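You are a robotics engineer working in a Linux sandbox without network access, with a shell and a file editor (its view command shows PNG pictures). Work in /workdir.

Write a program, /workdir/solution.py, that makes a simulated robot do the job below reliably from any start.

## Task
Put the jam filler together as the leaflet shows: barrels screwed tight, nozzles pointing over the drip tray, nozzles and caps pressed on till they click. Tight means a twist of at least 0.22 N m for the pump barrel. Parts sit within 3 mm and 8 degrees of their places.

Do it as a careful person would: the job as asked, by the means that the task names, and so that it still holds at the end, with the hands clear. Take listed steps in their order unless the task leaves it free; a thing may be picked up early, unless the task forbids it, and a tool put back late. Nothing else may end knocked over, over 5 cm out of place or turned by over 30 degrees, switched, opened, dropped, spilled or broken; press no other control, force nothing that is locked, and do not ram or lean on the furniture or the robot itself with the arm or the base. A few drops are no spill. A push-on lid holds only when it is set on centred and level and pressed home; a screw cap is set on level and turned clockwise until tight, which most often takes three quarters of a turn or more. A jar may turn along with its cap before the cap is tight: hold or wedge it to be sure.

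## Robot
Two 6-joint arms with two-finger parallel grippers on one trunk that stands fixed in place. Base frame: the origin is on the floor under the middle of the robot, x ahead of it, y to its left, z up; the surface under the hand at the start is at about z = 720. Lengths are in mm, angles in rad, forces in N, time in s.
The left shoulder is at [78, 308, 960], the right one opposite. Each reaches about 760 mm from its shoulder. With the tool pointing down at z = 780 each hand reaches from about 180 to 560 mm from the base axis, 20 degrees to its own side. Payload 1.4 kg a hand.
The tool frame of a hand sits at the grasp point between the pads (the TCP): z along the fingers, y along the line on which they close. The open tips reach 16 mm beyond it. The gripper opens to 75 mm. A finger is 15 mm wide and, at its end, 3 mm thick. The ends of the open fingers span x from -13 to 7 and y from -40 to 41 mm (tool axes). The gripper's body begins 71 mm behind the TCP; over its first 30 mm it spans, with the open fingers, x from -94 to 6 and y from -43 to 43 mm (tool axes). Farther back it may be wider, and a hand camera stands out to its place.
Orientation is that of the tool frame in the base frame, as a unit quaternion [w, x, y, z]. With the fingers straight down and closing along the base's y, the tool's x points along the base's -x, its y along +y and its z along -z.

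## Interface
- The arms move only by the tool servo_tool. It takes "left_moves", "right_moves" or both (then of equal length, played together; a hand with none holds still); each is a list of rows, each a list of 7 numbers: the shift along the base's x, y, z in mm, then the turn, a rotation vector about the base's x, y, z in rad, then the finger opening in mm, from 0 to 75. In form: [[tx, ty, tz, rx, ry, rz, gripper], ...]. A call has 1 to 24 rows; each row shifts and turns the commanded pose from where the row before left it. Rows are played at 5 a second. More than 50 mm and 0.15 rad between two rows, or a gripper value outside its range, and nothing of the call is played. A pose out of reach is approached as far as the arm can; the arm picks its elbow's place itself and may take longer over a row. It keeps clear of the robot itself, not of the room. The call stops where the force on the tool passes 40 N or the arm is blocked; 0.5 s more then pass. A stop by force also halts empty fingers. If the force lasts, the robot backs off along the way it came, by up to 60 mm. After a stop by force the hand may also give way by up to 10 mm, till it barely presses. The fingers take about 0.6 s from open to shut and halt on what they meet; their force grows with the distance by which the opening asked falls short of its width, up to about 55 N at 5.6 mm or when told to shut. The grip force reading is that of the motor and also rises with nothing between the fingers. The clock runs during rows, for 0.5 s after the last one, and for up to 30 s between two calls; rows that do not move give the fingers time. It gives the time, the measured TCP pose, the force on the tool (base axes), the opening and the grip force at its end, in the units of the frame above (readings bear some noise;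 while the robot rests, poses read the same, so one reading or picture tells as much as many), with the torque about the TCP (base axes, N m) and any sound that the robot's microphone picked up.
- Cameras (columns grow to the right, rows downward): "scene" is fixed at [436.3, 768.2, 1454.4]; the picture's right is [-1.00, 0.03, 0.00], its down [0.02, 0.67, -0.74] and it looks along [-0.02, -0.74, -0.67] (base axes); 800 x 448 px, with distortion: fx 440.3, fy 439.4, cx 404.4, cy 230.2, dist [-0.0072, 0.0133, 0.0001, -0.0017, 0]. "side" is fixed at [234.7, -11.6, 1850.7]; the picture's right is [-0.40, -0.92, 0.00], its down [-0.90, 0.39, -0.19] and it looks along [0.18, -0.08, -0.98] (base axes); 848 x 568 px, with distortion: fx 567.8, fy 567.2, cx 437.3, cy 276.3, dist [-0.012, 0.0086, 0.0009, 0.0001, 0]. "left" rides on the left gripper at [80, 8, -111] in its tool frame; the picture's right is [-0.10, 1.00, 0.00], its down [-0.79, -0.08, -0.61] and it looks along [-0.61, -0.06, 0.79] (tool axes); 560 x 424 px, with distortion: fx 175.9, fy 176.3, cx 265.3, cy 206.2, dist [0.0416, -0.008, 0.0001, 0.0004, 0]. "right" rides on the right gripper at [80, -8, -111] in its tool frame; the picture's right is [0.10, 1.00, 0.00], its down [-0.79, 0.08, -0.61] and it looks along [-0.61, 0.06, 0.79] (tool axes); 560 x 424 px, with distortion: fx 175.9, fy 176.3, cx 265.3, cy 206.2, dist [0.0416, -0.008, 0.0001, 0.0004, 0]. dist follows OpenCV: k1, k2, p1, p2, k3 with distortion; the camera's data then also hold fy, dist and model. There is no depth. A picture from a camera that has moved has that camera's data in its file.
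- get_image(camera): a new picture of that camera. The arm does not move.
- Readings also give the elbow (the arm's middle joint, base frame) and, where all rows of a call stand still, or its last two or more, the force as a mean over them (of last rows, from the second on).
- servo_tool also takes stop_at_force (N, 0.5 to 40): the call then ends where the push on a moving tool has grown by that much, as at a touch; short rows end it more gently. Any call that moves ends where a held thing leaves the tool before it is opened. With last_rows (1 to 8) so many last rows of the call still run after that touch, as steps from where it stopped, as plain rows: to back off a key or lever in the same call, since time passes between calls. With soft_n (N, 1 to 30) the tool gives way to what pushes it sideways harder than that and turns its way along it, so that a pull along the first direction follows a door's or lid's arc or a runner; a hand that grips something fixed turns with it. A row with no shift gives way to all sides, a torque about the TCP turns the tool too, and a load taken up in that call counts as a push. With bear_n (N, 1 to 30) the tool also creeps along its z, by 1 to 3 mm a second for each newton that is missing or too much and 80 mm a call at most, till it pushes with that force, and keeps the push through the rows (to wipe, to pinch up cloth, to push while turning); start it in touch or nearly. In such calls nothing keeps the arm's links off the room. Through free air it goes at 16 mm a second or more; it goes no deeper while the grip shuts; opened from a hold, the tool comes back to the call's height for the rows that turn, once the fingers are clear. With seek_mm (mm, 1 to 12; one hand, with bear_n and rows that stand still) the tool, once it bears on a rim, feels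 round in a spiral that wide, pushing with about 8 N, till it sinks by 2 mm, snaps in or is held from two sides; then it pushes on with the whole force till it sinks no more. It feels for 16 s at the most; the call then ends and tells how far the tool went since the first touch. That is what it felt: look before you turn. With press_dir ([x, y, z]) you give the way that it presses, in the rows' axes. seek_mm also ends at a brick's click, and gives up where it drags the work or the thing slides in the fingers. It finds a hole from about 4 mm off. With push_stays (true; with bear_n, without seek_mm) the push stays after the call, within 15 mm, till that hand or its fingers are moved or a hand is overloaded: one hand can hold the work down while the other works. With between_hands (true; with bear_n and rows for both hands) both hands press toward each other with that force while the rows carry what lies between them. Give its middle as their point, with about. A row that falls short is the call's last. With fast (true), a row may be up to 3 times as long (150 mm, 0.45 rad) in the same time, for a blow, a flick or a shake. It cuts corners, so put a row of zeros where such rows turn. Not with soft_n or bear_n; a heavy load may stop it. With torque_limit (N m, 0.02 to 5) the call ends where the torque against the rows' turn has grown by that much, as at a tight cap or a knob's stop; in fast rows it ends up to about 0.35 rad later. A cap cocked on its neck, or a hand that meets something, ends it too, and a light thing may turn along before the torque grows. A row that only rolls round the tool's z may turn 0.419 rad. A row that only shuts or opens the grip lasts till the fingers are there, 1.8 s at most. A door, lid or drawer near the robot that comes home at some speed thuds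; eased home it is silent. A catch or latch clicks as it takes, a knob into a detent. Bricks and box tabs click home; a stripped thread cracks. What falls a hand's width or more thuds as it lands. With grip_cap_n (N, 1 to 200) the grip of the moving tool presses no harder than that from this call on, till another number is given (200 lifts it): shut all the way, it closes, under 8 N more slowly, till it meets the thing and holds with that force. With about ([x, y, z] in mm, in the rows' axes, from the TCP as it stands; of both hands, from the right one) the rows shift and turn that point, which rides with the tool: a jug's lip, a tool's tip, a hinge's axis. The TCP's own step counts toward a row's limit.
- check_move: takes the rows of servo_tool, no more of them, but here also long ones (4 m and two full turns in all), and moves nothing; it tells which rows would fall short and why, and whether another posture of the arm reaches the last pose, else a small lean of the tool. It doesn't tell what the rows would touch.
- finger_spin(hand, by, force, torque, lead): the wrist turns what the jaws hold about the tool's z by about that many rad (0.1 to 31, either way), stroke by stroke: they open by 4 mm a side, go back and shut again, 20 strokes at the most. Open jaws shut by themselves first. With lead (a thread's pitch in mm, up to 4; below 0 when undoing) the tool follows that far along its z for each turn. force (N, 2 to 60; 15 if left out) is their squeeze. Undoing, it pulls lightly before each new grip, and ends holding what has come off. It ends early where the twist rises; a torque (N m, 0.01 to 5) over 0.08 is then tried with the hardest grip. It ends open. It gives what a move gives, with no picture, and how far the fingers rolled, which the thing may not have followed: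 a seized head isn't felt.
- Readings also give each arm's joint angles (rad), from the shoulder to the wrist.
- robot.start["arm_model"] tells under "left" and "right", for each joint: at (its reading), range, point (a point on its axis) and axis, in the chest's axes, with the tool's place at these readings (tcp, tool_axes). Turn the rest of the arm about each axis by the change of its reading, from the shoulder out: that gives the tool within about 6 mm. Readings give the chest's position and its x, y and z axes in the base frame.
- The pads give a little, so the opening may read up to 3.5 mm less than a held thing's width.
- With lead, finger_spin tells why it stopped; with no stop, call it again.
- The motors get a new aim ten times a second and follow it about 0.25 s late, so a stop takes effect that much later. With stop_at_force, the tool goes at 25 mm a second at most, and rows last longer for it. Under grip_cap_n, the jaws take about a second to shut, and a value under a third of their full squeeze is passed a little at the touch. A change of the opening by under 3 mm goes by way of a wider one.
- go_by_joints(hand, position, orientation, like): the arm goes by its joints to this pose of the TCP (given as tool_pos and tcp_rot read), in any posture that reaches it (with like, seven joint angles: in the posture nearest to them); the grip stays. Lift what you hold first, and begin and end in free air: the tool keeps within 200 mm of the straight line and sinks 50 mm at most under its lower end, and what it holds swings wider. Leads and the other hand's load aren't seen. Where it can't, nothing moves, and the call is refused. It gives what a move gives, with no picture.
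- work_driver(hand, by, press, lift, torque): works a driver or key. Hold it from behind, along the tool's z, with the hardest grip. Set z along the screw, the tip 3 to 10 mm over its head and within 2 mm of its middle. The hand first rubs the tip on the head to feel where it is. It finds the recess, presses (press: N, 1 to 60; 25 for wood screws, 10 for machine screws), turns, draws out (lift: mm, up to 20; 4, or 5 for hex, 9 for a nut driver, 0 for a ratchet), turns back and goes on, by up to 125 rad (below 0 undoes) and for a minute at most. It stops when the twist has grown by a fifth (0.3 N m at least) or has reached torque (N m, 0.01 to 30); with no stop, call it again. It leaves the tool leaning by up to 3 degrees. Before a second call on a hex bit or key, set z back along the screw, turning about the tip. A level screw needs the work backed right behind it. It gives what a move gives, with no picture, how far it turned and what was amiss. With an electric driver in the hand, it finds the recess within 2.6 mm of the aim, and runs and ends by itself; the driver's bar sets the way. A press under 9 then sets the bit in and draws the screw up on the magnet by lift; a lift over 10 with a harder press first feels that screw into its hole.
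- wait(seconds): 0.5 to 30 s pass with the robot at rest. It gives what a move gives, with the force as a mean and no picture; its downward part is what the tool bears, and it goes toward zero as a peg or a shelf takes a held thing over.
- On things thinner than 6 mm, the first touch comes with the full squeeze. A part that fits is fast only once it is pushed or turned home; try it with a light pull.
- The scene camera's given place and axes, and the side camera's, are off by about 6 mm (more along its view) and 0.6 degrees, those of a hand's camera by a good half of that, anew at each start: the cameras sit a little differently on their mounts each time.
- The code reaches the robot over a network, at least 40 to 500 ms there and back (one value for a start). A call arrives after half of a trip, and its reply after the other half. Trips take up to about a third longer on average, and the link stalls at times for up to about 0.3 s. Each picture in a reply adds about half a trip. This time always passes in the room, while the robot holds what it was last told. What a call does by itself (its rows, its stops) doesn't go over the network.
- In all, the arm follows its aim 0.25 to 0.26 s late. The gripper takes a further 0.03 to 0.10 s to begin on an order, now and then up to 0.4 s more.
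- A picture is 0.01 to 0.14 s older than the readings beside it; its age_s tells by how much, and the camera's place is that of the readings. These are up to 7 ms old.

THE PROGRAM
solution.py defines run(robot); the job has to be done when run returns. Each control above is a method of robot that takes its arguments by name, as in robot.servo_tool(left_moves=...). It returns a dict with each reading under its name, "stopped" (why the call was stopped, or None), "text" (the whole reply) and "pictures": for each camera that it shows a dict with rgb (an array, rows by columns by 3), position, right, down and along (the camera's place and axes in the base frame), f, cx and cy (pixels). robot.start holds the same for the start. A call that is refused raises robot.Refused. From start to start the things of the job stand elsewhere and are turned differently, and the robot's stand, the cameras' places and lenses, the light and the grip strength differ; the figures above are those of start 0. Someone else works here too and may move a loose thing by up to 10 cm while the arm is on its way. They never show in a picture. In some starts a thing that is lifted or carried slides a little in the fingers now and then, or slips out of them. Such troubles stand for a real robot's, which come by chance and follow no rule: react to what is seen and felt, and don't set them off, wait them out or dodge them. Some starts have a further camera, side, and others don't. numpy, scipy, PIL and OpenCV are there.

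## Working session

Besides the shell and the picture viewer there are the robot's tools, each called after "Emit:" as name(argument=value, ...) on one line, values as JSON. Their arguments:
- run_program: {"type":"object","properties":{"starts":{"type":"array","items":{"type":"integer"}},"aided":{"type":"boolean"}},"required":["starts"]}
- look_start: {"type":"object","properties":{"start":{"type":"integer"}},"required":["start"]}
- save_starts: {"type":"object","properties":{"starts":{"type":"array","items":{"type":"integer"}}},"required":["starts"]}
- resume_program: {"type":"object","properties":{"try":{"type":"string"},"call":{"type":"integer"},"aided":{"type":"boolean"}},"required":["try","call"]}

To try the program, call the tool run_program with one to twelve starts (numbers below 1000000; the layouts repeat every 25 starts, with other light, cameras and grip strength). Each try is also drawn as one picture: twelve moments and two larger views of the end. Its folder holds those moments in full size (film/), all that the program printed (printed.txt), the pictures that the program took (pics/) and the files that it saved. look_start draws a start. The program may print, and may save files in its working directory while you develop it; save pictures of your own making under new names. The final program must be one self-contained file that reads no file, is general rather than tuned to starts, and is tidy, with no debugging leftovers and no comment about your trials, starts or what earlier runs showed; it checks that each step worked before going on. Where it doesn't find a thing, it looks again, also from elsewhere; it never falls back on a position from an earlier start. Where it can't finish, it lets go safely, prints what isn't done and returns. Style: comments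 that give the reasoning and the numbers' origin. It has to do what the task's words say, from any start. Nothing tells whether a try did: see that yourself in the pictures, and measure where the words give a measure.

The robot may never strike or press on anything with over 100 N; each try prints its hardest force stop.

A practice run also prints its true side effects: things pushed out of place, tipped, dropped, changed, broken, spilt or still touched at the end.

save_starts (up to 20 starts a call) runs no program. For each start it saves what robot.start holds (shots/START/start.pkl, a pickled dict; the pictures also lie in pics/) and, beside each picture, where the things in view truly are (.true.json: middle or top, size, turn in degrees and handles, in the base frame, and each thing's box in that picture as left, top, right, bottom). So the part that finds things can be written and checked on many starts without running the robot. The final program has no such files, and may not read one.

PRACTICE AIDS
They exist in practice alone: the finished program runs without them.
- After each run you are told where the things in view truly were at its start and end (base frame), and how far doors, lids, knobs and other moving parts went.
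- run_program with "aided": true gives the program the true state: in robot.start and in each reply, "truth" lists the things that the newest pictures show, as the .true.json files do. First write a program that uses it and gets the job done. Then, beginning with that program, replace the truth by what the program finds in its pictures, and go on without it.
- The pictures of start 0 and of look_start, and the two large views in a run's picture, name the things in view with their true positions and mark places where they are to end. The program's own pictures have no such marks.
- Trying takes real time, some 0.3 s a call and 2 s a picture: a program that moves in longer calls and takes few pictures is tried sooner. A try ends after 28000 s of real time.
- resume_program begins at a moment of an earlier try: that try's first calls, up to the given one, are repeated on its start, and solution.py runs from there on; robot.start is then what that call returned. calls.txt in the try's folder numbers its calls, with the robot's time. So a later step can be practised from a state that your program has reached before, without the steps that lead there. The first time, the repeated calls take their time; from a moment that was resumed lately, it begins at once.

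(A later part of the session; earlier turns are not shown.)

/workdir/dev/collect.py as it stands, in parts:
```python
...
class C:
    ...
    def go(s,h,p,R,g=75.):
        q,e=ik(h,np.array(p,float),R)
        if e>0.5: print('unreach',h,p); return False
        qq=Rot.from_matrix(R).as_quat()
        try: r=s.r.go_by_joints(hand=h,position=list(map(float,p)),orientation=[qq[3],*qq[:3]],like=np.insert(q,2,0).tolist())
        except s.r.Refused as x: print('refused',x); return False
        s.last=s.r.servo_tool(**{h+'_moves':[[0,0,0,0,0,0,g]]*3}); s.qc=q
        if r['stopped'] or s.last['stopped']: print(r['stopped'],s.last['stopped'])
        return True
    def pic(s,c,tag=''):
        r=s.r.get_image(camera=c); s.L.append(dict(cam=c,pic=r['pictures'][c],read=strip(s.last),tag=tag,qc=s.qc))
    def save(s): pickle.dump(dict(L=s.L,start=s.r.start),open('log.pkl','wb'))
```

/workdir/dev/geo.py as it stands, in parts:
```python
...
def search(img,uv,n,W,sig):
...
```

```bash
cd /workdir; sed -n '258,396p' runs/029_start1020/log.txt | grep -v '^[0-9]*      \.\|vantage\|trace' | cut -c1-190
```

```text
318 ### 7 barrel left tilt 15 cost 0.2 at [588.7 221.  719.1] lean 0 
324     home 2 [[1.6, -1.2, 1.1]] [ 2.7 -1.6 -1.7] q3 0.91
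326     home 1 [[-1.2, -0.4, -0.9]] [ 1.7 -1.8 -2.4] q3 0.92
329    SLID barrel 62/0.55>63/0.66 [ 0.4  0.1 -2.9 -0.3 -1.2  0. ] d[-0.6 -8.4] z37 tilt0
332   brought t438 off[-7.  -0.2] z83.1 lean[ 1.5 -0.4] part 63/0.66 filler 0.77/290 L0 F[6.5, -3.5, -2.0] w40.1  | d[-1.8 -7.9] z78 tilt4
337     home 4 [[-1.5, 1.9, -1.9]] [ 4.  -0.2  1.7] q3 0.77
342     home 4 [[-0.3, -0.1, -0.7]] [ 3.7 -2.6  1.5] q3 0.79
343   by hand t450 off[ 0.4 -1.2] z70.0 lean[-1.1 -0.3] part 63/0.50 filler 0.81/296 L0 F[4.5, -1.1, 4.1] w39.9  | d[-1.7 -8. ] z67 tilt1
349     home 6 [[1.2, -0.6, 3.0]] [ 7.  -3.6  4.7] q3 0.75
349   aimed t459 off[-1.2  0.6] z67.0 lean[ 0.2 -0.1] part 63/0.50 filler 0.81/296 L0 F[5.4, -5.2, -2.4] w39.9  | d[-2.8 -8.9] z62 tilt0
351   pushed t461 off[-1.5  0.7] z64.1 lean[ 0.2 -0.1] part 63/0.50 filler 0.81/296 L0 F[2.9, -4.1, 8.5] w39.9  | d[-2.5 -9. ] z62 tilt0
352   sought t478 off[-0.1  0.1] z64.0 lean[-2.1 -0.1] part 63/0.50 filler 0.81/296 L0 F[-2.6, 0.3, -1.8] w39.9  | d[-2.5 -8.5] z62 tilt0
354   rested t479 off[-0.3  0.1] z64.1 lean[-2.7 -0.9] part 66/0.63 filler 0.78/288 L0 F[-2.5, 0.4, -1.6] w39.9  | d[-1.9 -8.3] z62 tilt0
358     home 2 [[1.4, -2.7, -1.6]] [ 1.9 -1.9  5. ] q3 0.69
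359   LOW held barrel part 66/0.49 filler 0.70/291 L0 d[-1.2 -6.7] z71 tilt0
362     home 3 [[-1.4, 0.4, 1.0]] [ 2.3 -2.9  3.2] q3 0.60
364   by hand t490 off[ 0.1 -0.4] z68.6 lean[-0.1 -0.1] part 66/0.54 filler 0.71/294 L0 F[5.1, -2.6, -1.8] w39.9  | d[-1.5 -6.6] z65 tilt1
366     home 2 [[-0.3, 0.5, 2.0]] [ 4.  -3.7  3.6] q3 0.58
366   aimed t493 off[ 0.3 -0.5] z68.0 lean[0.1 0. ] part 66/0.54 filler 0.71/294 L0 F[5.2, -2.4, -0.6] w39.9  | d[-1.8 -6.6] z63 tilt1
368   pushed t495 off[-0.9 -0.1] z63.7 lean[-0.4  0.1] part 66/0.54 filler 0.71/294 L0 F[3.4, -3.4, 9.2] w40.1  | d[-1.3 -8. ] z62 tilt0
369   sought t512 off[-0.8 -4. ] z63.7 lean[-4.8 -1.8] part 66/0.54 filler 0.71/294 L0 F[-2.7, 8.5, -3.0] w39.8  | d[ 1.3 -2.9] z62 tilt0
371   rested t513 off[0.  0.9] z64.5 lean[-3.1 -1.8] part 66/0.64 filler 0.81/293 L1 F[-1.4, 9.6, -2.1] w39.8  | d[-1.6 -8.3] z62 tilt0
374     home 1 [[3.4, 0.4, 0.3]] [2.3 0.2 0.3] q3 0.69
381     home 6 [[1.0, -0.9, -0.2]] [ 4.6 -1.6  1.7] q3 0.64
382    SLID barrel 65/0.48>64/0.64 [-1.6 -0.   4.   0.7 -1.   0.3] d[-3.6 -8.4] z67 tilt0
382   by hand t526 off[2.  1.6] z66.4 lean[-1.6  0.2] part 64/0.64 filler 0.82/296 L0 F[4.4, -1.8, 3.3] w39.8  | d[-3.6 -8.4] z67 tilt0
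382 TROUBLE the left hand can't reach there [([518.0, 63.0, 822.0], [787.0, 857.0], 0), ([691.0, 338.0, 755.0], [720.0, 790.0], 0)]
399    SLID barrel 65/0.40>69/0.57 [-0.2 -0.1 -2.9 -0.5 -4.1 -0.5] d[-2.8 -4. ] z85 tilt1
399   brought t564 off[-0.2 -1. ] z91.3 lean[-1.1 -2.7] part 69/0.57 filler 0.79/276 L0 F[-4.0, 2.0, -1.8] w39.7  | d[-2.8 -4. ] z85 tilt1
402     home 2 [[2.1, -2.2, 0.3]] [ 3.4 -4.9  0.1] q3 0.68
405     home 2 [[-0.4, 0.2, 0.7]] [ 3.4 -3.3  1.2] q3 0.70
406   by hand t572 off[-0.7 -1.3] z69.4 lean[0.1 0.1] part 70/0.62 filler 0.75/262 L0 F[3.1, -0.8, 3.1] w39.7  | d[-2.  -4.5] z61 tilt4
407     home 1 [[-0.5, 0.2, 0.6]] [ 3.  -3.2  1.6] q3 0.71
407   aimed t574 off[ 0.5 -0.2] z69.4 lean[0.1 0.2] part 70/0.62 filler 0.75/262 L0 F[4.7, -2.3, 1.8] w39.7  | d[-3.2 -5.6] z61 tilt4
408   pushed t575 off[-0.8 -0.9] z67.0 lean[0.1 0.5] part 70/0.62 filler 0.75/262 L0 F[1.3, -0.2, 11.0] w39.7  | d[-1.8 -5.1] z62 tilt4
409   sought t592 off[-1.  -2.3] z68.1 lean[-0.7 -0.4] part 70/0.62 filler 0.75/262 L0 F[4.1, -0.6, 5.8] w39.7  | d[-2.2 -4.2] z62 tilt4
411   rested t592 off[-0.9 -1.5] z69.1 lean[-0.7  0. ] part 70/0.68 filler 0.74/238 L0 F[4.6, -1.2, 6.2] w39.7  | d[-2.3 -5.1] z62 tilt4
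415     home 2 [[0.6, 0.3, -0.1]] [ 3.7 -0.6 -0.4] q3 0.66
418     home 2 [[0.6, 1.3, 1.2]] [2.3 0.8 2.5] q3 0.72
419   by hand t600 off[-1.2 -2.4] z67.8 lean[-0.1 -0.6] part 70/0.58 filler 0.75/263 L0 F[2.3, -1.2, -4.8] w39.8  | d[-2.4 -5.1] z62 tilt0
422     home 3 [[0.4, -0.2, -1.4]] [ 4.  -1.8 -0.5] q3 0.71
422   aimed t605 off[-0.4  0.1] z71.4 lean[-0.1 -0.4] part 70/0.58 filler 0.75/263 L0 F[4.1, -0.3, 6.4] w39.7  | d[-2.2 -3.8] z67 tilt0
423   pushed t606 off[-1.4  0.3] z68.6 lean[-0.1  0.5] part 70/0.58 filler 0.75/263 L0 F[2.2, 2.5, 16.4] w39.7  | d[-1.4 -3.4] z66 tilt2
424   sought t623 off[ 0.2 -4.8] z72.3 lean[-2.7 -1. ] part 70/0.58 filler 0.75/263 L0 F[5.6, -0.4, 4.8] w39.7  | d[-1.2 -3.5] z67 tilt2
426   rested t624 off[ 1.5 -2.3] z73.5 lean[-3.2 -2.7] part 71/0.60 filler 0.75/250 L0 F[6.2, 0.3, 4.9] w39.7  | d[-2.1 -5.1] z67 tilt2
430     home 2 [[2.1, -0.9, -0.0]] [ 4.4 -1.  -0.3] q3 0.73
435     home 4 [[0.5, 0.3, -1.3]] [ 3.2  0.2 -1.2] q3 0.72
436   by hand t635 off[-0.4  0.8] z72.1 lean[ 0.1 -0.4] part 70/0.61 filler 0.74/264 L0 F[-5.3, 2.8, -0.1] w39.7  | d[-2.3 -5.8] z65 tilt3
442     home 6 [[0.2, -1.4, -1.9]] [ 3.3 -1.7 -0.6] q3 0.73
442   aimed t644 off[-0.2  1.4] z71.9 lean[ 0.  -0.4] part 70/0.61 filler 0.74/264 L0 F[3.9, -0.1, 6.5] w39.7  | d[-2.5 -4.4] z65 tilt3
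443   pushed t645 off[-0.8  1.2] z69.1 lean[0.1 0.2] part 70/0.61 filler 0.74/264 L0 F[2.1, 1.7, 15.5] w39.7  | d[-1.9 -4.6] z64 tilt4
444   sought t662 off[-0.2  0.1] z72.5 lean[-0.9 -1.8] part 70/0.61 filler 0.74/264 L0 F[4.8, 2.3, 6.9] w39.7  | d[-0.9 -2.2] z66 tilt2
446   rested t662 off[0.7 2.9] z72.9 lean[-1.  -1.9] part 71/0.59 filler 0.76/258 L0 F[4.9, 0.9, 6.7] w39.7  | d[-1.6 -4.7] z66 tilt2
449     home 1 [[3.1, -0.7, -0.9]] [ 2.  -0.5 -0.7] q3 0.70
453     home 3 [[0.3, -0.6, -1.4]] [ 2.  -0.6 -1.2] q3 0.74
454   by hand t671 off[0.  0.9] z72.3 lean[-0.2 -0.1] part 70/0.59 filler 0.75/261 L0 F[2.0, -0.5, 3.9] w39.7  | d[-2.7 -5.1] z65 tilt4
457     home 3 [[-0.1, -0.1, -1.8]] [ 2.6 -1.4 -0.4] q3 0.69
457   aimed t675 off[0.1 0.1] z71.8 lean[ 0.4 -0.2] part 70/0.59 filler 0.75/261 L0 F[2.5, -0.8, 4.6] w39.7  | d[-3.  -4.2] z64 tilt4
458   pushed t677 off[-1.5  0.2] z68.8 lean[0.  0.5] part 70/0.59 filler 0.75/261 L0 F[-4.4, 4.2, 11.0] w39.7  | d[-1.2 -4.8] z64 tilt5
459   sought t694 off[1.3 3.8] z69.4 lean[0.4 0.1] part 70/0.59 filler 0.75/261 L0 F[-5.9, 2.5, 5.1] w39.7  | d[-3.3 -6.2] z63 tilt6
461   rested t694 off[0.3 1.5] z71.1 lean[1.2 2.1] part 72/0.63 filler 0.77/252 L0 F[-5.3, 3.0, 4.7] w39.7  | d[-2.8 -5. ] z63 tilt6
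461 TROUBLE the barrel doesn't go in [([519.0, 68.0, 820.0], [783.0, 858.0], 6), ([691.0, 338.0, 755.0], [720.0, 790.0], 0)]
477    stop stopped in row 17 (left hand): the held thing left the tool; the commanded pose is now the
477    heard thud, thud
477 TROUBLE the barrel slipped out of the fingers [([-136.0, 330.0, 30.0], [-9.0, 69.0], 78), ([691.0, 338.0, 755.0], [720.0, 790.0], 0)]
```

```bash
cd /workdir; cat > dev/t50.py <<'E'
import re,glob,sys
pat=sys.argv[1:] or ['02[03479]']
for f in sorted(sum([glob.glob(f'/workdir/runs/{p}_*/log.txt') for p in pat],[])):
    L=[l.rstrip() for l in open(f)]
    rep=lambda l:re.match(r'\d+   (brought|by hand|aimed|pushed|rested|sought|lowered|pressed \d+|put down) ',l)
    def err(l):
        m=re.search(r'\] z(-?[\d.]+) lean\[ ?(-?[\d.]+) +(-?[\d.]+) *\].*\| d\[ *(-?[\d.]+) +(-?[\d.]+) *\] z(-?\d+) tilt(\d+)',l)
        if not m: return '?'
        z,a,b,dx,dy,tz,tt=map(float,m.groups()); return f"{rep(l)[1][:4]} dz{z-tz:+.0f} d({dx:.0f},{dy:.0f}) ln{(a*a+b*b)**.5:.0f}/{tt:.0f}"
    for i,l in enumerate(L):
        if 'SLID' in l:
            b=next((x for x in L[i::-1] if rep(x) or '###' in x),''); a=next((x for x in L[i:] if rep(x) or '###' in x),'')
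            m=re.search(r'SLID (\w+) (\S+) \[(.*?)\]',l); v=[float(x) for x in m[3].split()]
            print(f.split('/')[3].replace('_start',':'),l.split()[0],m[1],m[2],f"x{v[0]:.0f} z{v[2]:.0f} p{v[4]:.0f}",'|',err(b) if rep(b) else 'take','>',err(a) if rep(a) else '-')
E
python dev/t50.py | sort -k3,3 -s | cut -c1-130 | awk '{print}' | wc -l;  python dev/t50.py | sort -k3,3 -s | cut -c1-130 | head -150
```

```text
96
024:159 407 barrel 61/0.57>66/0.68 x-0 z-3 p-2 | brou dz-0 d(4,3) ln1/1 > by h dz+3 d(5,2) ln0/2
024:163 387 barrel 57/0.53>58/0.66 x1 z-5 p-3 | take > brou dz+3 d(1,4) ln4/1
029:1020 329 barrel 62/0.55>63/0.66 x0 z-3 p-1 | take > brou dz+5 d(-2,-8) ln2/4
029:1020 382 barrel 65/0.48>64/0.64 x-2 z4 p-1 | rest dz+2 d(-2,-8) ln4/0 > by h dz-1 d(-4,-8) ln2/0
029:1020 399 barrel 65/0.40>69/0.57 x-0 z-3 p-4 | by h dz-1 d(-4,-8) ln2/0 > brou dz+6 d(-3,-4) ln3/1
023:147 635 cap 17/0.67>16/0.81 x1 z6 p19 | take > brou dz+1 d(-4,-5) ln1/19
023:147 656 cap 5/0.00>16/0.59 x-10 z-2 p11 | pres dz-8 d(-5,-7) ln11/13 > rest dz+9 d(-12,-8) ln1/13
023:147 660 cap 13/0.02>12/0.97 x8 z-6 p3 | rest dz+9 d(-12,-8) ln1/13 > by h dz+3 d(-2,-2) ln0/8
027:183 808 cap 18/0.53>16/0.81 x1 z2 p6 | brou dz+2 d(2,4) ln2/6 > by h dz+1 d(0,3) ln6/4
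020:113 786 follower 15/0.40>20/0.58 x-7 z1 p-12 | lowe dz-2 d(-6,-3) ln1/1 > rest dz+1 d(-7,-4) ln12/1
020:116 743 hopper 66/0.57>65/0.69 x-2 z2 p-0 | brou dz-0 d(-1,9) ln1/0 > by h dz-1 d(-3,8) ln0/0
020:123 697 hopper 66/0.49>70/0.82 x-1 z2 p0 | take > brou dz-0 d(-3,7) ln2/2
023:130 751 hopper 79/0.44>80/0.63 x-0 z3 p0 | take > brou dz-2 d(8,0) ln2/1
023:130 775 hopper 83/0.31>84/0.50 x8 z-1 p6 | rest dz-2 d(7,0) ln2/3 > by h dz+3 d(9,0) ln1/7
023:130 793 hopper 78/0.34>76/0.57 x0 z2 p-2 | rest dz+2 d(8,0) ln3/7 > by h dz+2 d(9,-0) ln2/5
023:131 589 hopper 64/0.36>61/0.56 x-2 z4 p-0 | brou dz-1 d(0,3) ln1/0 > by h dz-2 d(-3,4) ln1/1
029:1003 668 hopper 65/0.43>66/0.64 x-2 z3 p-1 | take > brou dz-1 d(-2,-2) ln1/1
020:121 800 lid 48/0.66>48/0.91 x-2 z2 p1 | lowe dz+0 d(1,4) ln0/1 > rest dz-1 d(-1,4) ln1/0
023:133 852 lid 56/0.21>59/0.78 x4 z4 p2 | take > brou dz+0 d(-6,-0) ln2/1
023:133 1550 lid 60/0.65>62/0.82 x-2 z1 p2 | lowe dz+0 d(-5,-3) ln3/2 > rest dz+1 d(-8,-2) ln1/2
020:116 65 nozzle 38/0.33>36/0.90 x-6 z0 p-6 | take > brou dz-0 d(-1,10) ln0/3
020:119 96 nozzle 33/0.20>35/0.88 x-0 z-5 p5 | take > brou dz-0 d(5,6) ln5/4
020:119 98 nozzle 31/0.36>28/0.74 x-2 z2 p4 | take > brou dz-0 d(5,6) ln5/4
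027:179 66 nozzle 36/0.07>39/0.96 x-6 z10 p-18 | take > -
027:179 128 nozzle 46/0.48>42/0.87 x1 z3 p-5 | take > ?
027:179 225 nozzle 35/0.39>34/0.50 x-6 z3 p1 | ? > ?
027:179 247 nozzle 32/0.35>32/0.55 x-2 z-9 p-13 | ? > ?
020:114 464 piston 59/0.42>59/0.93 x-3 z3 p-2 | take > brou dz+1 d(3,5) ln2/3
023:128 464 piston 22/0.68>16/0.88 x-3 z4 p-4 | lowe dz+1 d(-4,-7) ln0/1 > rest dz-1 d(-4,-7) ln4/1
024:151 600 piston 48/0.24>64/0.83 x14 z20 p-2 | take > brou dz+2 d(-1,6) ln3/3
024:151 617 piston 64/0.37>64/0.75 x10 z-7 p9 | brou dz+2 d(-1,6) ln3/3 > by h dz+2 d(-2,6) ln10/9
024:151 630 piston 64/0.34>68/0.91 x21 z-33 p22 | soug dz-0 d(-18,13) ln7/18 > rest dz+6 d(-0,5) ln15/18
024:151 636 piston 68/0.46>68/0.87 x2 z-4 p2 | rest dz+6 d(-0,5) ln15/18 > by h dz+3 d(0,4) ln6/11
024:151 643 piston 68/0.40>68/0.81 x3 z-9 p6 | rest dz+6 d(-0,5) ln15/18 > by h dz+3 d(0,4) ln6/11
024:151 656 piston 67/0.27>70/0.73 x1 z-41 p26 | soug dz+3 d(-12,16) ln8/17 > rest dz+8 d(2,3) ln15/17
024:151 660 piston 67/0.20>65/0.78 x-2 z-12 p10 | rest dz+8 d(2,3) ln15/17 > -
024:152 787 piston 57/0.51>61/0.89 x8 z-11 p9 | soug dz+2 d(-10,1) ln6/8 > rest dz+4 d(-3,3) ln6/8
024:152 796 piston 61/0.42>61/0.74 x3 z-4 p4 | rest dz+4 d(-3,3) ln6/8 > by h dz+5 d(-1,4) ln8/12
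024:152 803 piston 61/0.39>64/0.52 x6 z-10 p8 | rest dz+4 d(-3,3) ln6/8 > by h dz+5 d(-1,4) ln8/12
024:159 696 piston 58/0.47>61/0.80 x10 z-13 p11 | soug dz+3 d(-1,6) ln5/12 > rest dz+4 d(5,3) ln7/12
024:159 723 piston 62/0.22>62/0.62 x2 z-33 p27 | soug dz+2 d(-3,6) ln9/26 > rest dz+12 d(5,3) ln20/26
024:159 846 piston 44/0.11>39/0.53 x-15 z-46 p28 | lowe dz+1 d(1,17) ln11/46 > rest dz+14 d(8,-5) ln26/46
024:166 715 piston 55/0.29>61/0.91 x26 z-16 p26 | rest dz+2 d(-0,-5) ln1/1 > -
024:166 769 piston 55/0.19>64/0.77 x31 z-24 p29 | brou dz+1 d(-2,-5) ln1/2 > brou dz+13 d(0,-6) ln28/34
024:166 777 piston 64/0.36>63/0.76 x4 z-4 p7 | brou dz+13 d(0,-6) ln28/34 > by h dz+4 d(2,-5) ln8/10
024:166 782 piston 63/0.34>65/0.64 x7 z-10 p8 | brou dz+13 d(0,-6) ln28/34 > by h dz+4 d(2,-5) ln8/10
024:166 794 piston 62/0.32>66/0.54 x1 z-34 p27 | soug dz+1 d(-9,-4) ln7/26 > rest dz+13 d(2,-7) ln21/26
027:179 655 piston 58/0.58>63/0.95 x3 z7 p-1 | take > brou dz+1 d(1,-3) ln1/2
020:113 36 tray 27/0.59>27/0.93 x2 z0 p1 | brou dz-1 d(-5,-2) ln1/1 > by h dz-0 d(-3,-3) ln0/1
020:114 36 tray 27/0.56>26/0.88 x-1 z-0 p1 | brou dz+2 d(6,2) ln1/0 > by h dz+2 d(4,3) ln0/2
023:127 32 tray 27/0.59>27/0.78 x0 z1 p0 | take > brou dz-0 d(2,5) ln0/1
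023:128 39 tray 27/0.59>29/0.79 x2 z1 p1 | brou dz+0 d(-2,-7) ln1/0 > by h dz-1 d(-1,-8) ln1/1
023:135 38 tray 26/0.54>24/0.88 x-5 z-0 p-0 | brou dz-1 d(4,0) ln0/0 > by h dz+0 d(4,-0) ln0/1
023:135 40 tray 24/0.46>26/0.88 x6 z-0 p0 | brou dz-1 d(4,0) ln0/0 > by h dz+0 d(4,-0) ln0/1
024:152 34 tray 28/0.57>27/0.70 x-4 z5 p2 | take > brou dz-0 d(-5,2) ln1/3
024:154 34 tray 27/0.56>47/0.72 x-0 z0 p2 | take > brou dz-0 d(-1,-1) ln0/2
024:160 41 tray 27/0.44>28/0.68 x2 z0 p1 | brou dz-1 d(5,-2) ln0/0 > by h dz-1 d(8,-2) ln0/1
024:165 40 tray 27/0.52>27/0.85 x3 z0 p1 | brou dz+1 d(-0,0) ln1/2 > by h dz-0 d(2,0) ln1/1
024:166 42 tray 27/0.56>24/0.92 x-6 z-0 p-1 | brou dz+0 d(0,-3) ln0/1 > by h dz+0 d(-1,-4) ln1/0
024:166 45 tray 24/0.46>27/0.81 x6 z-0 p1 | brou dz+0 d(0,-3) ln0/1 > by h dz+0 d(-1,-4) ln1/0
027:179 44 tray 27/0.67>28/0.86 x2 z0 p1 | brou dz-0 d(2,-2) ln1/0 > by h dz-0 d(5,-2) ln0/1
029:1003 41 tray 27/0.44>27/0.74 x2 z0 p1 | brou dz-1 d(3,-0) ln1/0 > by h dz-0 d(5,-0) ln0/1
020:113 128 valve 17/0.51>26/0.62 x8 z-11 p2 | brou dz+0 d(-4,-3) ln0/1 > by h dz+9 d(4,3) ln2/1
020:113 165 valve 21/0.35>27/0.75 x-4 z0 p-17 | push dz+3 d(6,6) ln1/1 > rest dz+8 d(3,1) ln20/1
020:113 178 valve 27/0.40>22/0.70 x-4 z4 p-3 | rest dz+8 d(3,1) ln20/1 > brou dz+11 d(-4,-1) ln4/21
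020:113 190 valve 23/0.65>19/0.82 x3 z-1 p21 | lowe dz+11 d(-6,-0) ln1/25 > rest dz+14 d(-4,-1) ln23/25
020:113 192 valve 19/0.24>20/0.73 x3 z-0 p2 | rest dz+14 d(-4,-1) ln23/25 > by h dz+11 d(-8,9) ln3/2
020:113 197 valve 20/0.46>26/0.63 x5 z-6 p2 | rest dz+14 d(-4,-1) ln23/25 > by h dz+11 d(-8,9) ln3/2
020:113 222 valve 25/0.31>18/0.57 x-8 z10 p-3 | rest dz+11 d(-8,9) ln3/2 > by h dz+2 d(-4,-1) ln3/1
020:115 139 valve 14/0.51>16/0.63 x-3 z2 p-7 | brou dz-0 d(3,2) ln1/1 > by h dz+0 d(1,4) ln1/8
020:115 153 valve 16/0.52>27/0.63 x11 z-13 p4 | rest dz+2 d(2,3) ln3/9 > by h dz+16 d(10,0) ln3/7
020:115 190 valve 29/0.45>35/0.57 x6 z-13 p-3 | rest dz+17 d(10,1) ln2/6 > -
020:116 133 valve 15/0.44>14/0.61 x-10 z6 p-19 | brou dz+0 d(-2,8) ln0/1 > brou dz-4 d(1,12) ln1/20
020:116 165 valve 7/0.45>15/0.96 x9 z-2 p26 | lowe dz-4 d(2,15) ln0/21 > rest dz+1 d(-1,9) ln27/21
020:116 167 valve 15/0.48>17/0.65 x4 z-3 p11 | rest dz+1 d(-1,9) ln27/21 > by h dz+3 d(0,9) ln1/18
020:116 183 valve 17/0.35>18/0.63 x9 z-11 p9 | rest dz+2 d(-1,7) ln1/17 > by h dz+11 d(-3,-4) ln1/26
020:116 208 valve 19/0.47>14/1.00 x-14 z15 p-15 | by h dz+11 d(-3,-4) ln1/26 > brou dz+2 d(-6,10) ln15/24
020:116 223 valve 12/0.45>15/0.61 x-10 z8 p-17 | rest dz-3 d(-4,9) ln0/8 > by h dz-10 d(-13,13) ln18/7
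020:118 145 valve 14/0.40>17/0.69 x8 z-6 p22 | brou dz-0 d(-2,2) ln0/1 > by h dz+6 d(3,-1) ln22/2
020:118 161 valve 17/0.52>15/0.87 x-7 z9 p-2 | by h dz+6 d(3,-1) ln22/2 > brou dz+2 d(-5,4) ln2/20
020:123 128 valve 15/0.54>17/0.68 x-2 z-1 p-12 | brou dz+1 d(-1,7) ln0/1 > brou dz+4 d(-2,7) ln1/13
020:123 152 valve 17/0.57>16/0.81 x6 z-12 p5 | lowe dz+6 d(-1,8) ln0/14 > rest dz+18 d(1,9) ln5/14
020:123 154 valve 16/0.16>21/0.65 x0 z2 p-5 | rest dz+18 d(1,9) ln5/14 > by h dz+14 d(2,9) ln0/14
020:123 169 valve 13/0.63>15/0.91 x1 z-1 p18 | lowe dz+13 d(2,9) ln0/15 > rest dz+15 d(0,8) ln18/16
020:123 171 valve 15/0.15>18/0.63 x0 z7 p1 | rest dz+15 d(0,8) ln18/16 > by h dz+4 d(0,8) ln19/5
020:123 177 valve 18/0.40>17/0.59 x-6 z0 p-19 | rest dz+15 d(0,8) ln18/16 > by h dz+4 d(0,8) ln19/5
020:124 122 valve 16/0.44>18/0.65 x-4 z0 p-13 | brou dz-1 d(-0,6) ln1/1 > brou dz+2 d(1,7) ln1/14
020:124 151 valve 18/0.40>14/0.95 x-4 z-1 p-4 | push dz+1 d(2,7) ln1/16 > rest dz+3 d(2,10) ln2/16
020:124 153 valve 14/0.38>26/0.57 x11 z-7 p9 | rest dz+3 d(2,10) ln2/16 > by h dz+9 d(-2,2) ln0/10
020:124 172 valve 13/0.53>14/1.00 x-0 z2 p24 | lowe dz+9 d(0,3) ln0/10 > rest dz+8 d(1,6) ln23/10
027:182 199 valve 7/0.41>14/0.59 x-11 z5 p-19 | lowe dz+0 d(4,2) ln0/1 > rest dz-3 d(-3,7) ln19/1
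027:182 220 valve 14/0.18>16/0.71 x9 z-1 p20 | rest dz-3 d(-3,7) ln19/1 > brou dz-1 d(3,-1) ln19/20
027:184 147 valve 10/0.38>16/0.53 x-5 z0 p-13 | lowe dz-0 d(2,4) ln1/1 > rest dz+0 d(-2,4) ln13/1
027:184 171 valve 16/0.31>17/0.77 x8 z0 p19 | brou dz+2 d(3,8) ln1/13 > by h dz+0 d(2,4) ln0/4
029:1020 145 valve 6/0.52>6/0.91 x-9 z5 p-18 | lowe dz+2 d(-4,-9) ln0/1 > rest dz-3 d(-5,-1) ln18/1
029:1020 162 valve 16/0.53>16/0.74 x8 z-3 p19 | rest dz-3 d(-5,-1) ln18/1 > brou dz+1 d(-2,-7) ln18/16
```

```bash
cd /workdir; cat > dev/t51.py <<'E'
import re,glob,sys
kind=sys.argv[1]; pat=sys.argv[2:] or ['02[03479]']
for f in sorted(sum([glob.glob(f'/workdir/runs/{p}_*/log.txt') for p in pat],[])):
    cur=None; out=''
    for l in open(f):
        m=re.search(r'### \d+ (\w+) (\w+) tilt (\S+)',l)
        if m or '### screw' in l:
            if out: print(f.split('/')[3].replace('_start',':'),out)
            cur=m and m[1]; out=f'{m[2][0]}{m[3]}' if cur==kind else ''
        if cur!=kind: continue
        m=re.match(r'\d+   (aimed|pushed|rested|sought|lowered|pressed|left) .*off\[ *(\S+) +(\S+) *\] z(-?[\d.]+) lean.*?(?:F\[\S+ \S+ (\S+)\].*)?\| (?:d\[.*\] z(-?\d+) tilt(\d+))?',l)
        if m and m[1]!='left':
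            out+=' |' if m[1]=='aimed' else f" {m[1][0]}{float(m[4]):.0f}/{m[6]}" +(f"F{float(m[5]):.0f}" if m[1]!='rested' else f"o{(float(m[2])**2+float(m[3])**2)**.5:.0f}t{m[7]}")
        if 'SLID' in l: out+=' SLID'
        if 'TROUBLE' in l: out+=' !'+l.split('TROUBLE ')[1].split('[')[0][4:30]
    if out: print(f.split('/')[3].replace('_start',':'),out)
E
python dev/t51.py hopper | cut -c1-260; python dev/t51.py barrel '02[3479]' | cut -c1-150 | awk '{printf "%s ;; ", $0} NR%2==0{print ""}' | sed 's/02[0-9]://g'
```

```text
020:113 r20 | p58/59F0 l48/48F0 r48/48o0t1
020:114 r50 | p58/61F0 l45/48F0 r44/45o3t1
020:116 r35 SLID | p62/63F8 s63/63F7 r63/63o19t2 | p58/60F1 l46/47F1 r46/47o3t1
020:117 r50 | p58/57F0 l46/45F-0 r44/44o2t1
020:121 r45 | p55/57F0 l46/48F1 r46/47o3t1 !hopper doesn't sit in its 
020:121 l35 !hopper isn't where it was 
020:123 r30 SLID | p61/64F7 s44/40F4 l44/40F4 r46/40o5t7 | p61/64F9 s45/42F4 l45/42F4 r46/42o4t7 | p56/57F1 l47/48F0 r46/47o2t1
023:125 r35 | p56/57F0 l46/47F-1 r45/45o2t0
023:126 r35 | p58/59F-0 l46/48F-0 r46/47o0t1
023:128 r35 | p56/57F-0 l44/44F1 r44/44o2t1
023:130 r20 SLID | p59/64F8 l55/62F14 r61/63o1t3 SLID | p57/58F9 l55/57F17 r60/58o3t7 SLID | p56/56F-0 l45/45F-0 r43/43o2t3 !hopper doesn't sit in its 
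023:131 l45 SLID | p58/58F0 l47/47F-0 r47/46o3t3
023:133 r45 | p58/59F1 l47/48F1 r49/50o2t1 | p55/55F-1 l46/47F0 r44/44o2t1
023:137 r50 | p55/55F-0 l47/48F0 r45/46o2t0
023:147 r50 !filler isn't where it was  !right hand met something o !right hand can't reach the !right hand can't reach the !right hand can't reach the !right hand can't reach the !right hand can't reach the !right hand can't reach the
024:154 r35 | p58/56F-0 l46/46F-1 r46/46o1t1
024:160 r35 | p54/54F1 l44/44F2 r45/45o0t1
027:179 r35 | p51/51F-1 l46/47F-2 r47/47o3t1
027:183 r45 | p58/59F1 l45/47F0 r46/46o2t1
029:1003 r35 SLID | p58/60F1 l44/45F-1 r42/44o4t1
125 l20 | p60/63F-1 l60/63F-1 r60/62o1t0 ;; 125 r40 !barrel isn't where it was  ;; 
125 r45 !barrel isn't where it was  ;; 125 r40 !barrel isn't where it was  ;; 
125 r50 !barrel isn't where it was  ;; 125 r45 | p61/62F5 l61/62F5 r61/62o0t0 ;; 
126 l20 | p60/62F1 l60/62F1 r60/62o1t0 ;; 126 l40 | p61/62F10 l61/62F10 r62/62o1t0 ;; 
128 l20 | p60/62F5 l60/62F5 r60/62o1t0 ;; 128 l35 | p62/62F7 l62/62F7 r62/62o0t0 ;; 
129 l25 | p63/62F10 s63/62F3 r64/62o0t0 ;; 129 l40 | p61/62F9 l61/62F9 r62/62o1t0 ;; 
130 l15 | p61/62F1 l61/62F1 r60/62o1t0 ;; 130 l35 | p62/62F9 l62/62F9 r62/62o0t0 ;; 
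131 l5 | p60/62F9 l60/62F9 r61/62o1t0 ;; 131 l10 | p62/62F8 l62/62F8 r61/62o0t0 ;; 
133 l10 | p62/62F7 l62/62F7 r61/62o0t0 ;; 133 l25 | p61/62F4 l61/62F4 r61/62o0t0 ;; 
137 l10 | p61/62F5 l61/62F5 r61/62o0t0 ;; 137 l20 | p67/67F14 s64/62F4 r64/62o0t0 ;; 
147 l25 !barrel slipped out of the  ;; 147 l30 | p62/62F14 l62/62F14 r63/62o0t0 ;; 
147 l50 | p60/62F10 l60/62F10 r61/62o0t0 ;; 150 l20 | p62/62F7 l62/62F7 r63/62o0t0 ;; 
150 r40 !barrel slipped out of the  !barrel isn't to be seen  !barrel isn't to be seen  !barrel isn't to be seen  !barrel isn't to be seen  !barre ;; 151 l20 !barrel slipped out of the  ;; 
151 l25 !barrel isn't where it was  ;; 151 l30 | p61/62F8 l61/62F8 r63/62o0t0 ;; 
151 l40 | p62/62F8 l62/62F8 r62/62o1t0 ;; 152 l20 | p62/62F9 l62/62F9 r64/62o0t0 ;; 
152 l35 | p62/62F9 s61/62F8 l61/62F8 r62/62o0t0 ;; 154 l25 | p63/62F8 s62/62F5 l62/62F5 r63/62o1t0 ;; 
154 l40 !hopper isn't where it was  ;; 154 l45 | p62/62F7 l62/62F7 r62/62o1t0 ;; 
155 l15 | p60/62F2 l60/62F2 r60/62o1t0 ;; 155 l35 | p62/62F8 l62/62F8 r62/62o0t0 ;; 
159 l10 | p60/62F10 l60/62F10 r61/62o1t0 ;; 159 l15 SLID | p67/65F14 s64/62F10 r62/62o0t0 ;; 
160 l20 | p60/62F8 l60/62F8 r60/62o1t0 ;; 160 l30 | p62/62F8 l62/62F8 r63/62o0t0 ;; 
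163 l20 | p59/62F0 l59/62F0 r60/62o1t0 ;; 163 r25 !barrel isn't where it was  ;; 
163 l35 !barrel isn't where it was  ;; 163 r15 SLID | p64/62F12 s64/62F0 r64/62o1t0 !right hand met something  ;; 
164 l5 | p61/62F6 l61/62F6 r62/62o0t0 ;; 164 l25 | p60/62F10 l60/62F10 r61/62o0t0 ;; 
165 l0 | p61/62F7 l61/62F7 r61/62o1t0 ;; 165 l10 !barrel isn't where it was  ;; 
165 l5 | p61/62F3 l61/62F3 r61/62o1t0 ;; 166 l5 | p61/62F7 l61/62F7 r61/62o1t0 ;; 
166 l20 | p63/62F11 s63/62F2 r64/62o0t0 | p64/62F9 s64/62F0 r64/62o0t0 | p64/61F8 s64/62F4 r64/62o1t0 | p63/62F8 s63/62F1 r63/62o0t0 ;; 172 l25 | p60/62F-1 l60/62F-1 r61/62o1t0 ;; 
172 l50 | p61/62F3 l61/62F3 r61/62o1t0 ;; 179 l25 | p62/62F7 l62/62F7 r63/62o0t0 ;; 
179 l40 | p62/62F9 l62/62F9 r62/62o1t0 ;; 181 l5 | p61/62F12 l61/62F12 r62/62o0t0 ;; 
181 l10 | p61/62F10 l61/62F10 r61/62o0t0 ;; 182 l15 !barrel isn't where it was  !veyed)  ;; 
182 l30 | p62/62F9 l62/62F9 r63/62o1t0 ;; 182 l35 | p62/62F9 l62/62F9 r62/62o0t0 ;; 
183 l10 | p61/62F4 l61/62F4 r61/62o1t0 ;; 183 l25 | p60/62F5 l60/62F5 r61/62o0t0 ;; 
184 l5 | p62/62F7 l62/62F7 r61/62o1t0 ;; 184 l15 | p65/67F12 s61/62F7 l61/62F7 r60/62o1t0 ;; 
1003 l20 | p60/62F8 l60/62F8 r61/62o1t0 ;; 1003 r35 | p61/62F5 l61/62F5 r61/62o0t0 ;; 
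1020 l15 SLID | p64/62F8 s64/62F-2 r64/62o0t0 | p64/62F9 s64/62F-3 r64/62o1t0 SLID !left hand can't reach ther SLID | p67/62F11 s68/62F6 r69/62o2t ;; 1020 l40 | p62/62F8 l62/62F8 r62/62o1t0 ;; 
1020 r80 !barrel isn't where it was  ;; 1020 r70 !barrel isn't where it was  ;; 
1020 l240 !barrel isn't where it was  ;; 1020 r65 !barrel wasn't gripped as m ;; 
1020 r70 !barrel wasn't gripped as m ;; 1020 r80 !barrel isn't where it was  ;; 
1020 l320 !barrel isn't where it was  ;; 
```

```bash
cd /workdir; awk '$1>=458 && $1<=480' runs/029_start1020/calls.txt | tr '\n' ';' | sed 's/servo_tool/S/g; s/get_image/I/g; s/go_by_joints/J/g; s/ s / /g'; echo; cat dev/t34.py | head -40; python dev/t34.py 2>/dev/null | tail -32 | cut -c1-170
```

```text
458 676.8 S;459 693.5 S;460 694.3 S;461 694.3 I;462 695.4 S;463 698.4 S;464 703.2 S;465 703.9 J;466 704.0 I;467 708.8 S;468 708.8 I;469 711.7 S;470 711.7 I;471 717.1 S;472 717.8 J;473 721.6 S;474 722.4 J;475 722.4 I;476 727.2 S;477 731.1 S;478 731.9 S;479 732.8 S;480 733.9 S;
from rig import *
import glob,re,calls
for f in sorted(glob.glob('/workdir/runs/0[12]*/log.txt')):
    for l in open(f):
        m=re.match(r'(\d+) TROUBLE the (\w+) slipped',l)
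        if not m: continue
        run=f.split('/')[-2]; L=calls.load(run); n=int(m.group(1))
        g=max(i for i in range(n) if L[i][1].get('grip_cap_n')==200); h='left' if 'left_moves' in L[g][1] else 'right'
        r=L[n][2]; p=np.array(r[h+'_tool_pos'])
        print(run,m.group(2),'calls',n-g,'t %.1f'%(r['time_s']-L[g][2]['time_s']),'from',np.round(L[g][2][h+'_tool_pos']),'at',p.round(),(r['stopped'] or '')[:22],len(L[n][1].get(h+'_moves',[])),'w',L[g][2][h+'_width'],L[n-1][2].get(h+'_width'),'F',L[g][2][h+'_grasp_force'])
018_start101 ring calls 4 t 4.9 from [601. 287. 740.] at [546. 308. 911.] stopped in row 8 (left 18 w 44.0 44.0 F 54.1
018_start101 ring calls 26 t 44.3 from [464. 135. 737.] at [ 426. -117.  939.] stopped in row 15 (rig 15 w 44.1 None F 54.2
018_start111 valve calls 31 t 60.2 from [274. 306. 755.] at [470.  55. 818.] stopped in row 3 (left 3 w 12.0 12.0 F 60.6
020_start121 barrel calls 3 t 2.4 from [572. 262. 775.] at [571. 261. 822.] stopped in row 1 (left 11 w 40.1 None F 53.2
020_start121 bar calls 1 t 1.2 from [340. 101. 742.] at [346. 101. 786.]  3 w 21.3 21.3 F 53.4
023_start125 cap calls 3 t 5.8 from [410. 257. 745.] at [516.   4. 936.] stopped in row 17 (lef 17 w 21.7 None F 54.6
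023_start129 tray calls 3 t 4.9 from [ 343. -315.  743.] at [ 387. -262.  860.] stopped in row 7 (righ 15 w 1.9 None F 58.6
023_start133 follower calls 1 t 1.2 from [ 416. -312.  773.] at [ 422. -313.  822.]  3 w 16.2 16.2 F 59.6
023_start135 ring calls 11 t 12.9 from [613. 161. 739.] at [508. -60. 813.] stopped in row 4 (left 4 w 44.2 None F 55.3
023_start147 barrel calls 1 t 2.4 from [654. 264. 788.] at [654. 264. 829.] stopped in row 3 (left 3 w 41.0 41.0 F 50.8
024_start150 barrel calls 4 t 4.7 from [ 673. -131.  775.] at [ 615. -116.  894.] stopped in row 9 (righ 13 w 41.0 None F 54.7
024_start151 barrel calls 4 t 5.5 from [438. 220. 776.] at [484. 155. 897.] stopped in row 8 (left 14 w 40.0 None F 53.6
024_start151 piston calls 1 t 1.3 from [527. 279. 793.] at [530. 278. 837.]  3 w 12.4 12.4 F 53.9
024_start164 cap calls 3 t 4.5 from [362.  20. 740.] at [427. 102. 938.] stopped in row 12 (lef 16 w 21.6 None F 51.6
024_start165 piston calls 3 t 5.8 from [593. 361. 801.] at [468. 156. 946.] stopped in row 14 (lef 14 w 12.6 None F 54.1
027_start179 nozzle calls 3 t 2.5 from [ 565. -331.  765.] at [ 563. -331.  808.] stopped in row 1 (righ 16 w 19.6 None F 59.0
027_start182 bar calls 3 t 4.9 from [301. -87. 750.] at [366. -60. 918.] stopped in row 9 (righ 14 w 21.4 None F 56.7
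027_start183 piston calls 4 t 7.8 from [410. 276. 737.] at [519. 194. 962.] stopped in row 24 (lef 24 w 13.1 None F 59.9
027_start184 valve calls 3 t 2.7 from [293. 370. 748.] at [292. 370. 792.] stopped in row 1 (left 21 w 12.1 None F 54.2
029_start1003 bar calls 3 t 5.0 from [342.  11. 750.] at [423.  23. 939.] stopped in row 10 (rig 15 w 21.3 None F 56.3
029_start1020 barrel calls 150 t 298.2 from [587. 209. 781.] at [394. 194. 842.] stopped in row 17 (lef 17 w 40.1 39.7 F 55.9
```

```bash
cd /workdir; grep -h "enter barrel\|suspects barrel\|close barrel" runs/029_start1020/log.txt | cut -c1-170 | head -24; cat src/m4_find.py | sed -n 120,262p
```

```text
490    enter barrel 87/0.21 lean 0 [520.5  70.3 816.1] 
490    enter barrel 107/0.16 lean 1 [520.5 -49.2 815.1] 
490    suspects barrel [[263.0, 358.0, 742.0], [263.0, 430.0, 742.0], [263.0, 160.0, 742.0], [263.0, 388.0, 742.0], [245.0, 310.0, 742.0]]
494    close barrel fallen 0.29 standing [0.16]
494    enter barrel 146/0.24 lean 92 [266.6 350.9 742.8] 
499    close barrel fallen 0.33 standing [0.22]
499    enter barrel 125/0.38 lean 106 [262.9 440.8 753.1] 
506    close barrel fallen 0.24 standing [0.13]
514    close barrel fallen 0.32 standing [0.21]
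514    enter barrel 134/0.38 lean 102 [263.7 394.3 748.8] 
529    enter barrel 350/0.14 lean 0 [519.9  70.7 816.2] 
529    enter barrel 518/0.13 lean 1 [520.3 -48.7 815.4] 
529    suspects barrel [[311.0, 64.0, 742.0], [269.0, 445.0, 742.0], [266.0, 409.0, 742.0], [320.0, 277.0, 742.0], [263.0, 136.0, 742.0]]
533    close barrel fallen 0.30 standing [0.15]
533    enter barrel 160/0.27 lean 99 [309.9  77.3 753.3] 
540    close barrel fallen 0.29 standing [0.21]
540    enter barrel 141/0.31 lean 108 [265.8 453.3 745.8] 
544    close barrel fallen 0.26 standing [0.21]
544    enter barrel 155/0.20 lean 0 [249.5 486.5 755.1] 
554    close barrel fallen 0.18 standing [0.1]
681    enter barrel 138/0.18 lean 1 [519.8 -48.5 815.4] 
681    suspects barrel [[575.0, 322.0, 742.0], [266.0, 184.0, 742.0], [269.0, 115.0, 742.0], [269.0, 70.0, 742.0], [260.0, 439.0, 742.0]]
687    close barrel fallen 0.26 standing [0.12]
687    enter barrel 120/0.31 lean 104 [580.  329.9 753.7] 
                for p in map(tuple, np.argwhere(score == cv2.dilate(score, np.ones((11, 11))))):
                    found.append((shift(tile[p]) @ pose, score[p]))
    kept, middle = [], SHAPES[kind].ball[0]
    for pose, score in sorted(found, key=lambda f: -f[1])[:30 * count * len(attitudes)]:
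        if len(kept) < count and all(norm(apply(pose - other, middle)) > 12 for other, _ in kept) and not overlaps(
                world, Thing(kind, pose)):
            kept.append((pose, score))
    return kept


def gaps(world, points, radii, things):
    """For each row of balls, its least distance from the things."""
    least = np.full(len(points), AMPLE)
    for thing in things:
        pose = world.pose(thing)
        middle, size = thing.shape.ball
        row, ball = np.nonzero(norm(points - apply(pose, middle)) < size + radii + AMPLE)
        if len(row):
            np.minimum.at(least, row, thing.shape.distance(apply(inv(pose), points[row, ball])) - radii[ball])
    return least


def overlaps(world, thing):
    """Whether the thing would stand in something that is already known."""
    pose = world.pose(thing)
    inner = apply(pose, (thing.shape.corners - thing.shape.ball[0]) * 0.7 + thing.shape.ball[0])
    for other in world.things:
        back = inv(world.pose(other))
        if other is not thing and other.kind != "room" and other.holder not in HANDS and (
                other.shape.distance(apply(back, inner)).min() < -1
                or norm((back @ pose)[:3, 3]) < 15 and other.kind == thing.kind):
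            return True
    return False


def refine(world, views, thing, reach):
    """The best score that the thing's outline gets near its pose, and the pose that gets it."""
    steps = np.arange(-reach, reach + 1, GRID / 2)
    offsets = grid(steps, steps).reshape(-1, 3)
    pose, own = world.pose(thing), thing.pose
    best = (-1.0, pose)
    for yaw in [0.0] if thing.kind in ROUND and lean_of(pose) < 0.1 else (0.0, -0.04, 0.04, -0.08, 0.08):
        turned = stepped(pose, np.array([0, 0, 0, 0, 0, yaw]))
        thing.pose = inv(world.pose(thing.holder)) @ turned
        score = edge_scores(world, views, thing, offsets)
        best = max(best, (score.max(), shift(offsets[score.argmax()]) @ turned), key=lambda b: b[0])
    thing.pose = own
    return best


def candidates(world, views, kind, area, count):
    """Likely poses of upright things of this kind in the area, as (score, pose), the best first.
    The score is that of the outline, less where the colour is poor."""
    if len(SHAPES[kind].spots):
        rough = [(pose, min(colour + 0.2, 1)) for pose, colour in by_colour(world, views, kind, area, count + 3)]
    elif kind in ROUND:
        rough = [(pose, 1) for pose, _ in by_edges(world, views, kind, area, count + 8)]
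    else:
        rough = [(pose, 1) for pose, _ in by_edges(world, views, kind, area, count + 2, turn(2, np.radians(range(-9, 10, 3))))]
    fine = [(*refine(world, views, Thing(kind, pose), 9), colour) for pose, colour in rough]
    return sorted(((score * colour, pose) for score, pose, colour in fine), key=lambda c: -c[0])


# ---- things that have fallen, and may lie any way on anything

def blobs(world, views, kind, count):
    """Points over the table, up to the filler's height, that have the kind's paint and belong to nothing known,
    each with how much of that paint there is."""
    shape = SHAPES[kind]
    layer = grid(np.arange(*REACHABLE[:2], 4), np.arange(*REACHABLE[2:], 4), TABLE).reshape(-1, 3)
    points = np.vstack([p[sum(view.colour(shape.paint, view.project(p)[0]) for view in views) > 1]
                        for p in (layer + z * UP for z in range(3, 175, 5))])
    alike = [t for t in world.things if shape.paint in t.shape.edges[:, 16] and t.kind != "barrel"]
    points = points[(gaps(world, points[:, None], np.zeros(1), alike) > 5) & indoors(world, kind, points)]
    weight = np.clip(colour_votes(world, views, shape.paint, points, 0.7, alike) - 0.4, 0, None) ** 2
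    found, size = [], 2 * norm(shape.spots - shape.core).max() + 15
    while weight.any() and len(found) < count:
        own = weight * (norm(points - points[weight.argmax()]) < size)
        found.append((own @ points / own.sum(), own.sum()))
        weight = weight - own
    return found


def indoors(world, kind, points):
    """At which points a thing could be without reaching into the leaflet, the tarts or the walls.
    Those are drawn some 12 mm too large."""
    girth = np.ptp(SHAPES[kind].corners, axis=0).min() / 2
    return gaps(world, points[:, None], np.array([girth]), [t for t in world.things if t.kind == "room"]) > -12


def support_gap(world, kind, pose):
    """How far a thing floats over whatever is nearest (below zero: how far it reaches into it)."""
    corners = apply(pose, SHAPES[kind].corners)
    others = [t for t in world.things if t.kind != "room" and t.holder not in HANDS]
    return min(corners[:, 2].min() - TABLE, gaps(world, corners[None], np.zeros(len(corners)), others)[0])


def any_way_up(world, views, kind, point):
    """The score and the likeliest pose of a thing with its core near this point. All things that aren't round
    are long in x and come to rest with that about level, so a roll and a yaw will do to begin with."""
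    shape, views = SHAPES[kind], best_views(world, views, point, 3)

    def best_of(poses, offsets, alone=False):
        for pose in poses:
            above = offsets[offsets[:, 2] + apply(pose, shape.corners)[:, 2].min() > TABLE - 2.5]
            if len(above):
                score = edge_scores(world, views, Thing(kind, pose), above, alone)
                yield score.max(), shift(above[score.argmax()]) @ pose

    # The steps are to move the farthest corner by some 6 mm, so that its edges are still met.
    step = np.clip(6 / norm(shape.corners - shape.core).max(), 0.13, 0.4)
    rolls = np.linspace(0, 2 * np.pi, 4 * int(np.pi / 2 / max(step, 0.26)), endpoint=False)
    # A ring is the same either way up. So a cap looks from above, and is then taken to be upright.
    farthest = {"ring": 1.6, "cap": 2.0}.get(kind, 3.15)
    attitudes = np.vstack([turn(2, np.linspace(0, 2 * np.pi, int(2 * np.pi * (np.sin(roll) if kind in ROUND else 1) / step) + 1,
                                               endpoint=False)) @ turn(0, roll)
                           for roll in rolls if kind not in ROUND or roll < farthest])
    rough = sorted(best_of(shift(point) @ attitudes @ shift(-shape.core), cube(9, 3), True), key=lambda f: -f[0])
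    fine = [(0.0, shift(point))]
    for _, pose in rough[:6]:
        for size in (0.7 * step, 0.3 * step):
            spins = [motion(np.r_[0, 0, 0, spin]) for spin in cube(size, size) if kind not in ROUND or abs(spin[2]) < 0.01]
            score, pose = max(best_of(pose @ shift(shape.core) @ spins @ shift(-shape.core), cube(3, 1.5)), key=lambda f: f[0])
        fine.append((score - 0.03 * max(abs(support_gap(world, kind, pose)) - 3, 0), pose))
    return max(fine, key=lambda f: f[0])


def suspects(world, views, kind):
    """Points where a missing thing may have its core, the likeliest first. It is less likely far from where it was lost."""
    shape, lost = SHAPES[kind], world.lost.get(kind)
    if len(shape.spots):
        found = [(point, amount ** 0.2) for point, amount in blobs(world, views, kind, 8) if amount > 0.2]
    else:
        found = [(pose, score) for score, pose in candidates(world, views, kind, REACHABLE, 2)]
        if lost is not None:
            area = np.clip(around(lost, 240), np.repeat(REACHABLE[::2], 2), np.repeat(REACHABLE[1::2], 2))
            found += by_edges(world, views, kind, area, 30, np.array([laid(kind, a) for a in sideways(kind, 24)]))
        found = [(apply(pose, shape.core), score) for pose, score in found if score > 0.2]
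    kept = []
    for point, _ in sorted(found, key=lambda f: -f[1] / (1 if lost is None else 1 + norm(f[0][:2] - lost[:2, 3]) / 600)):
        if indoors(world, kind, point[None])[0] and all(norm(point - other) > 15 for other in kept):
            kept.append(point)
    return kept
```

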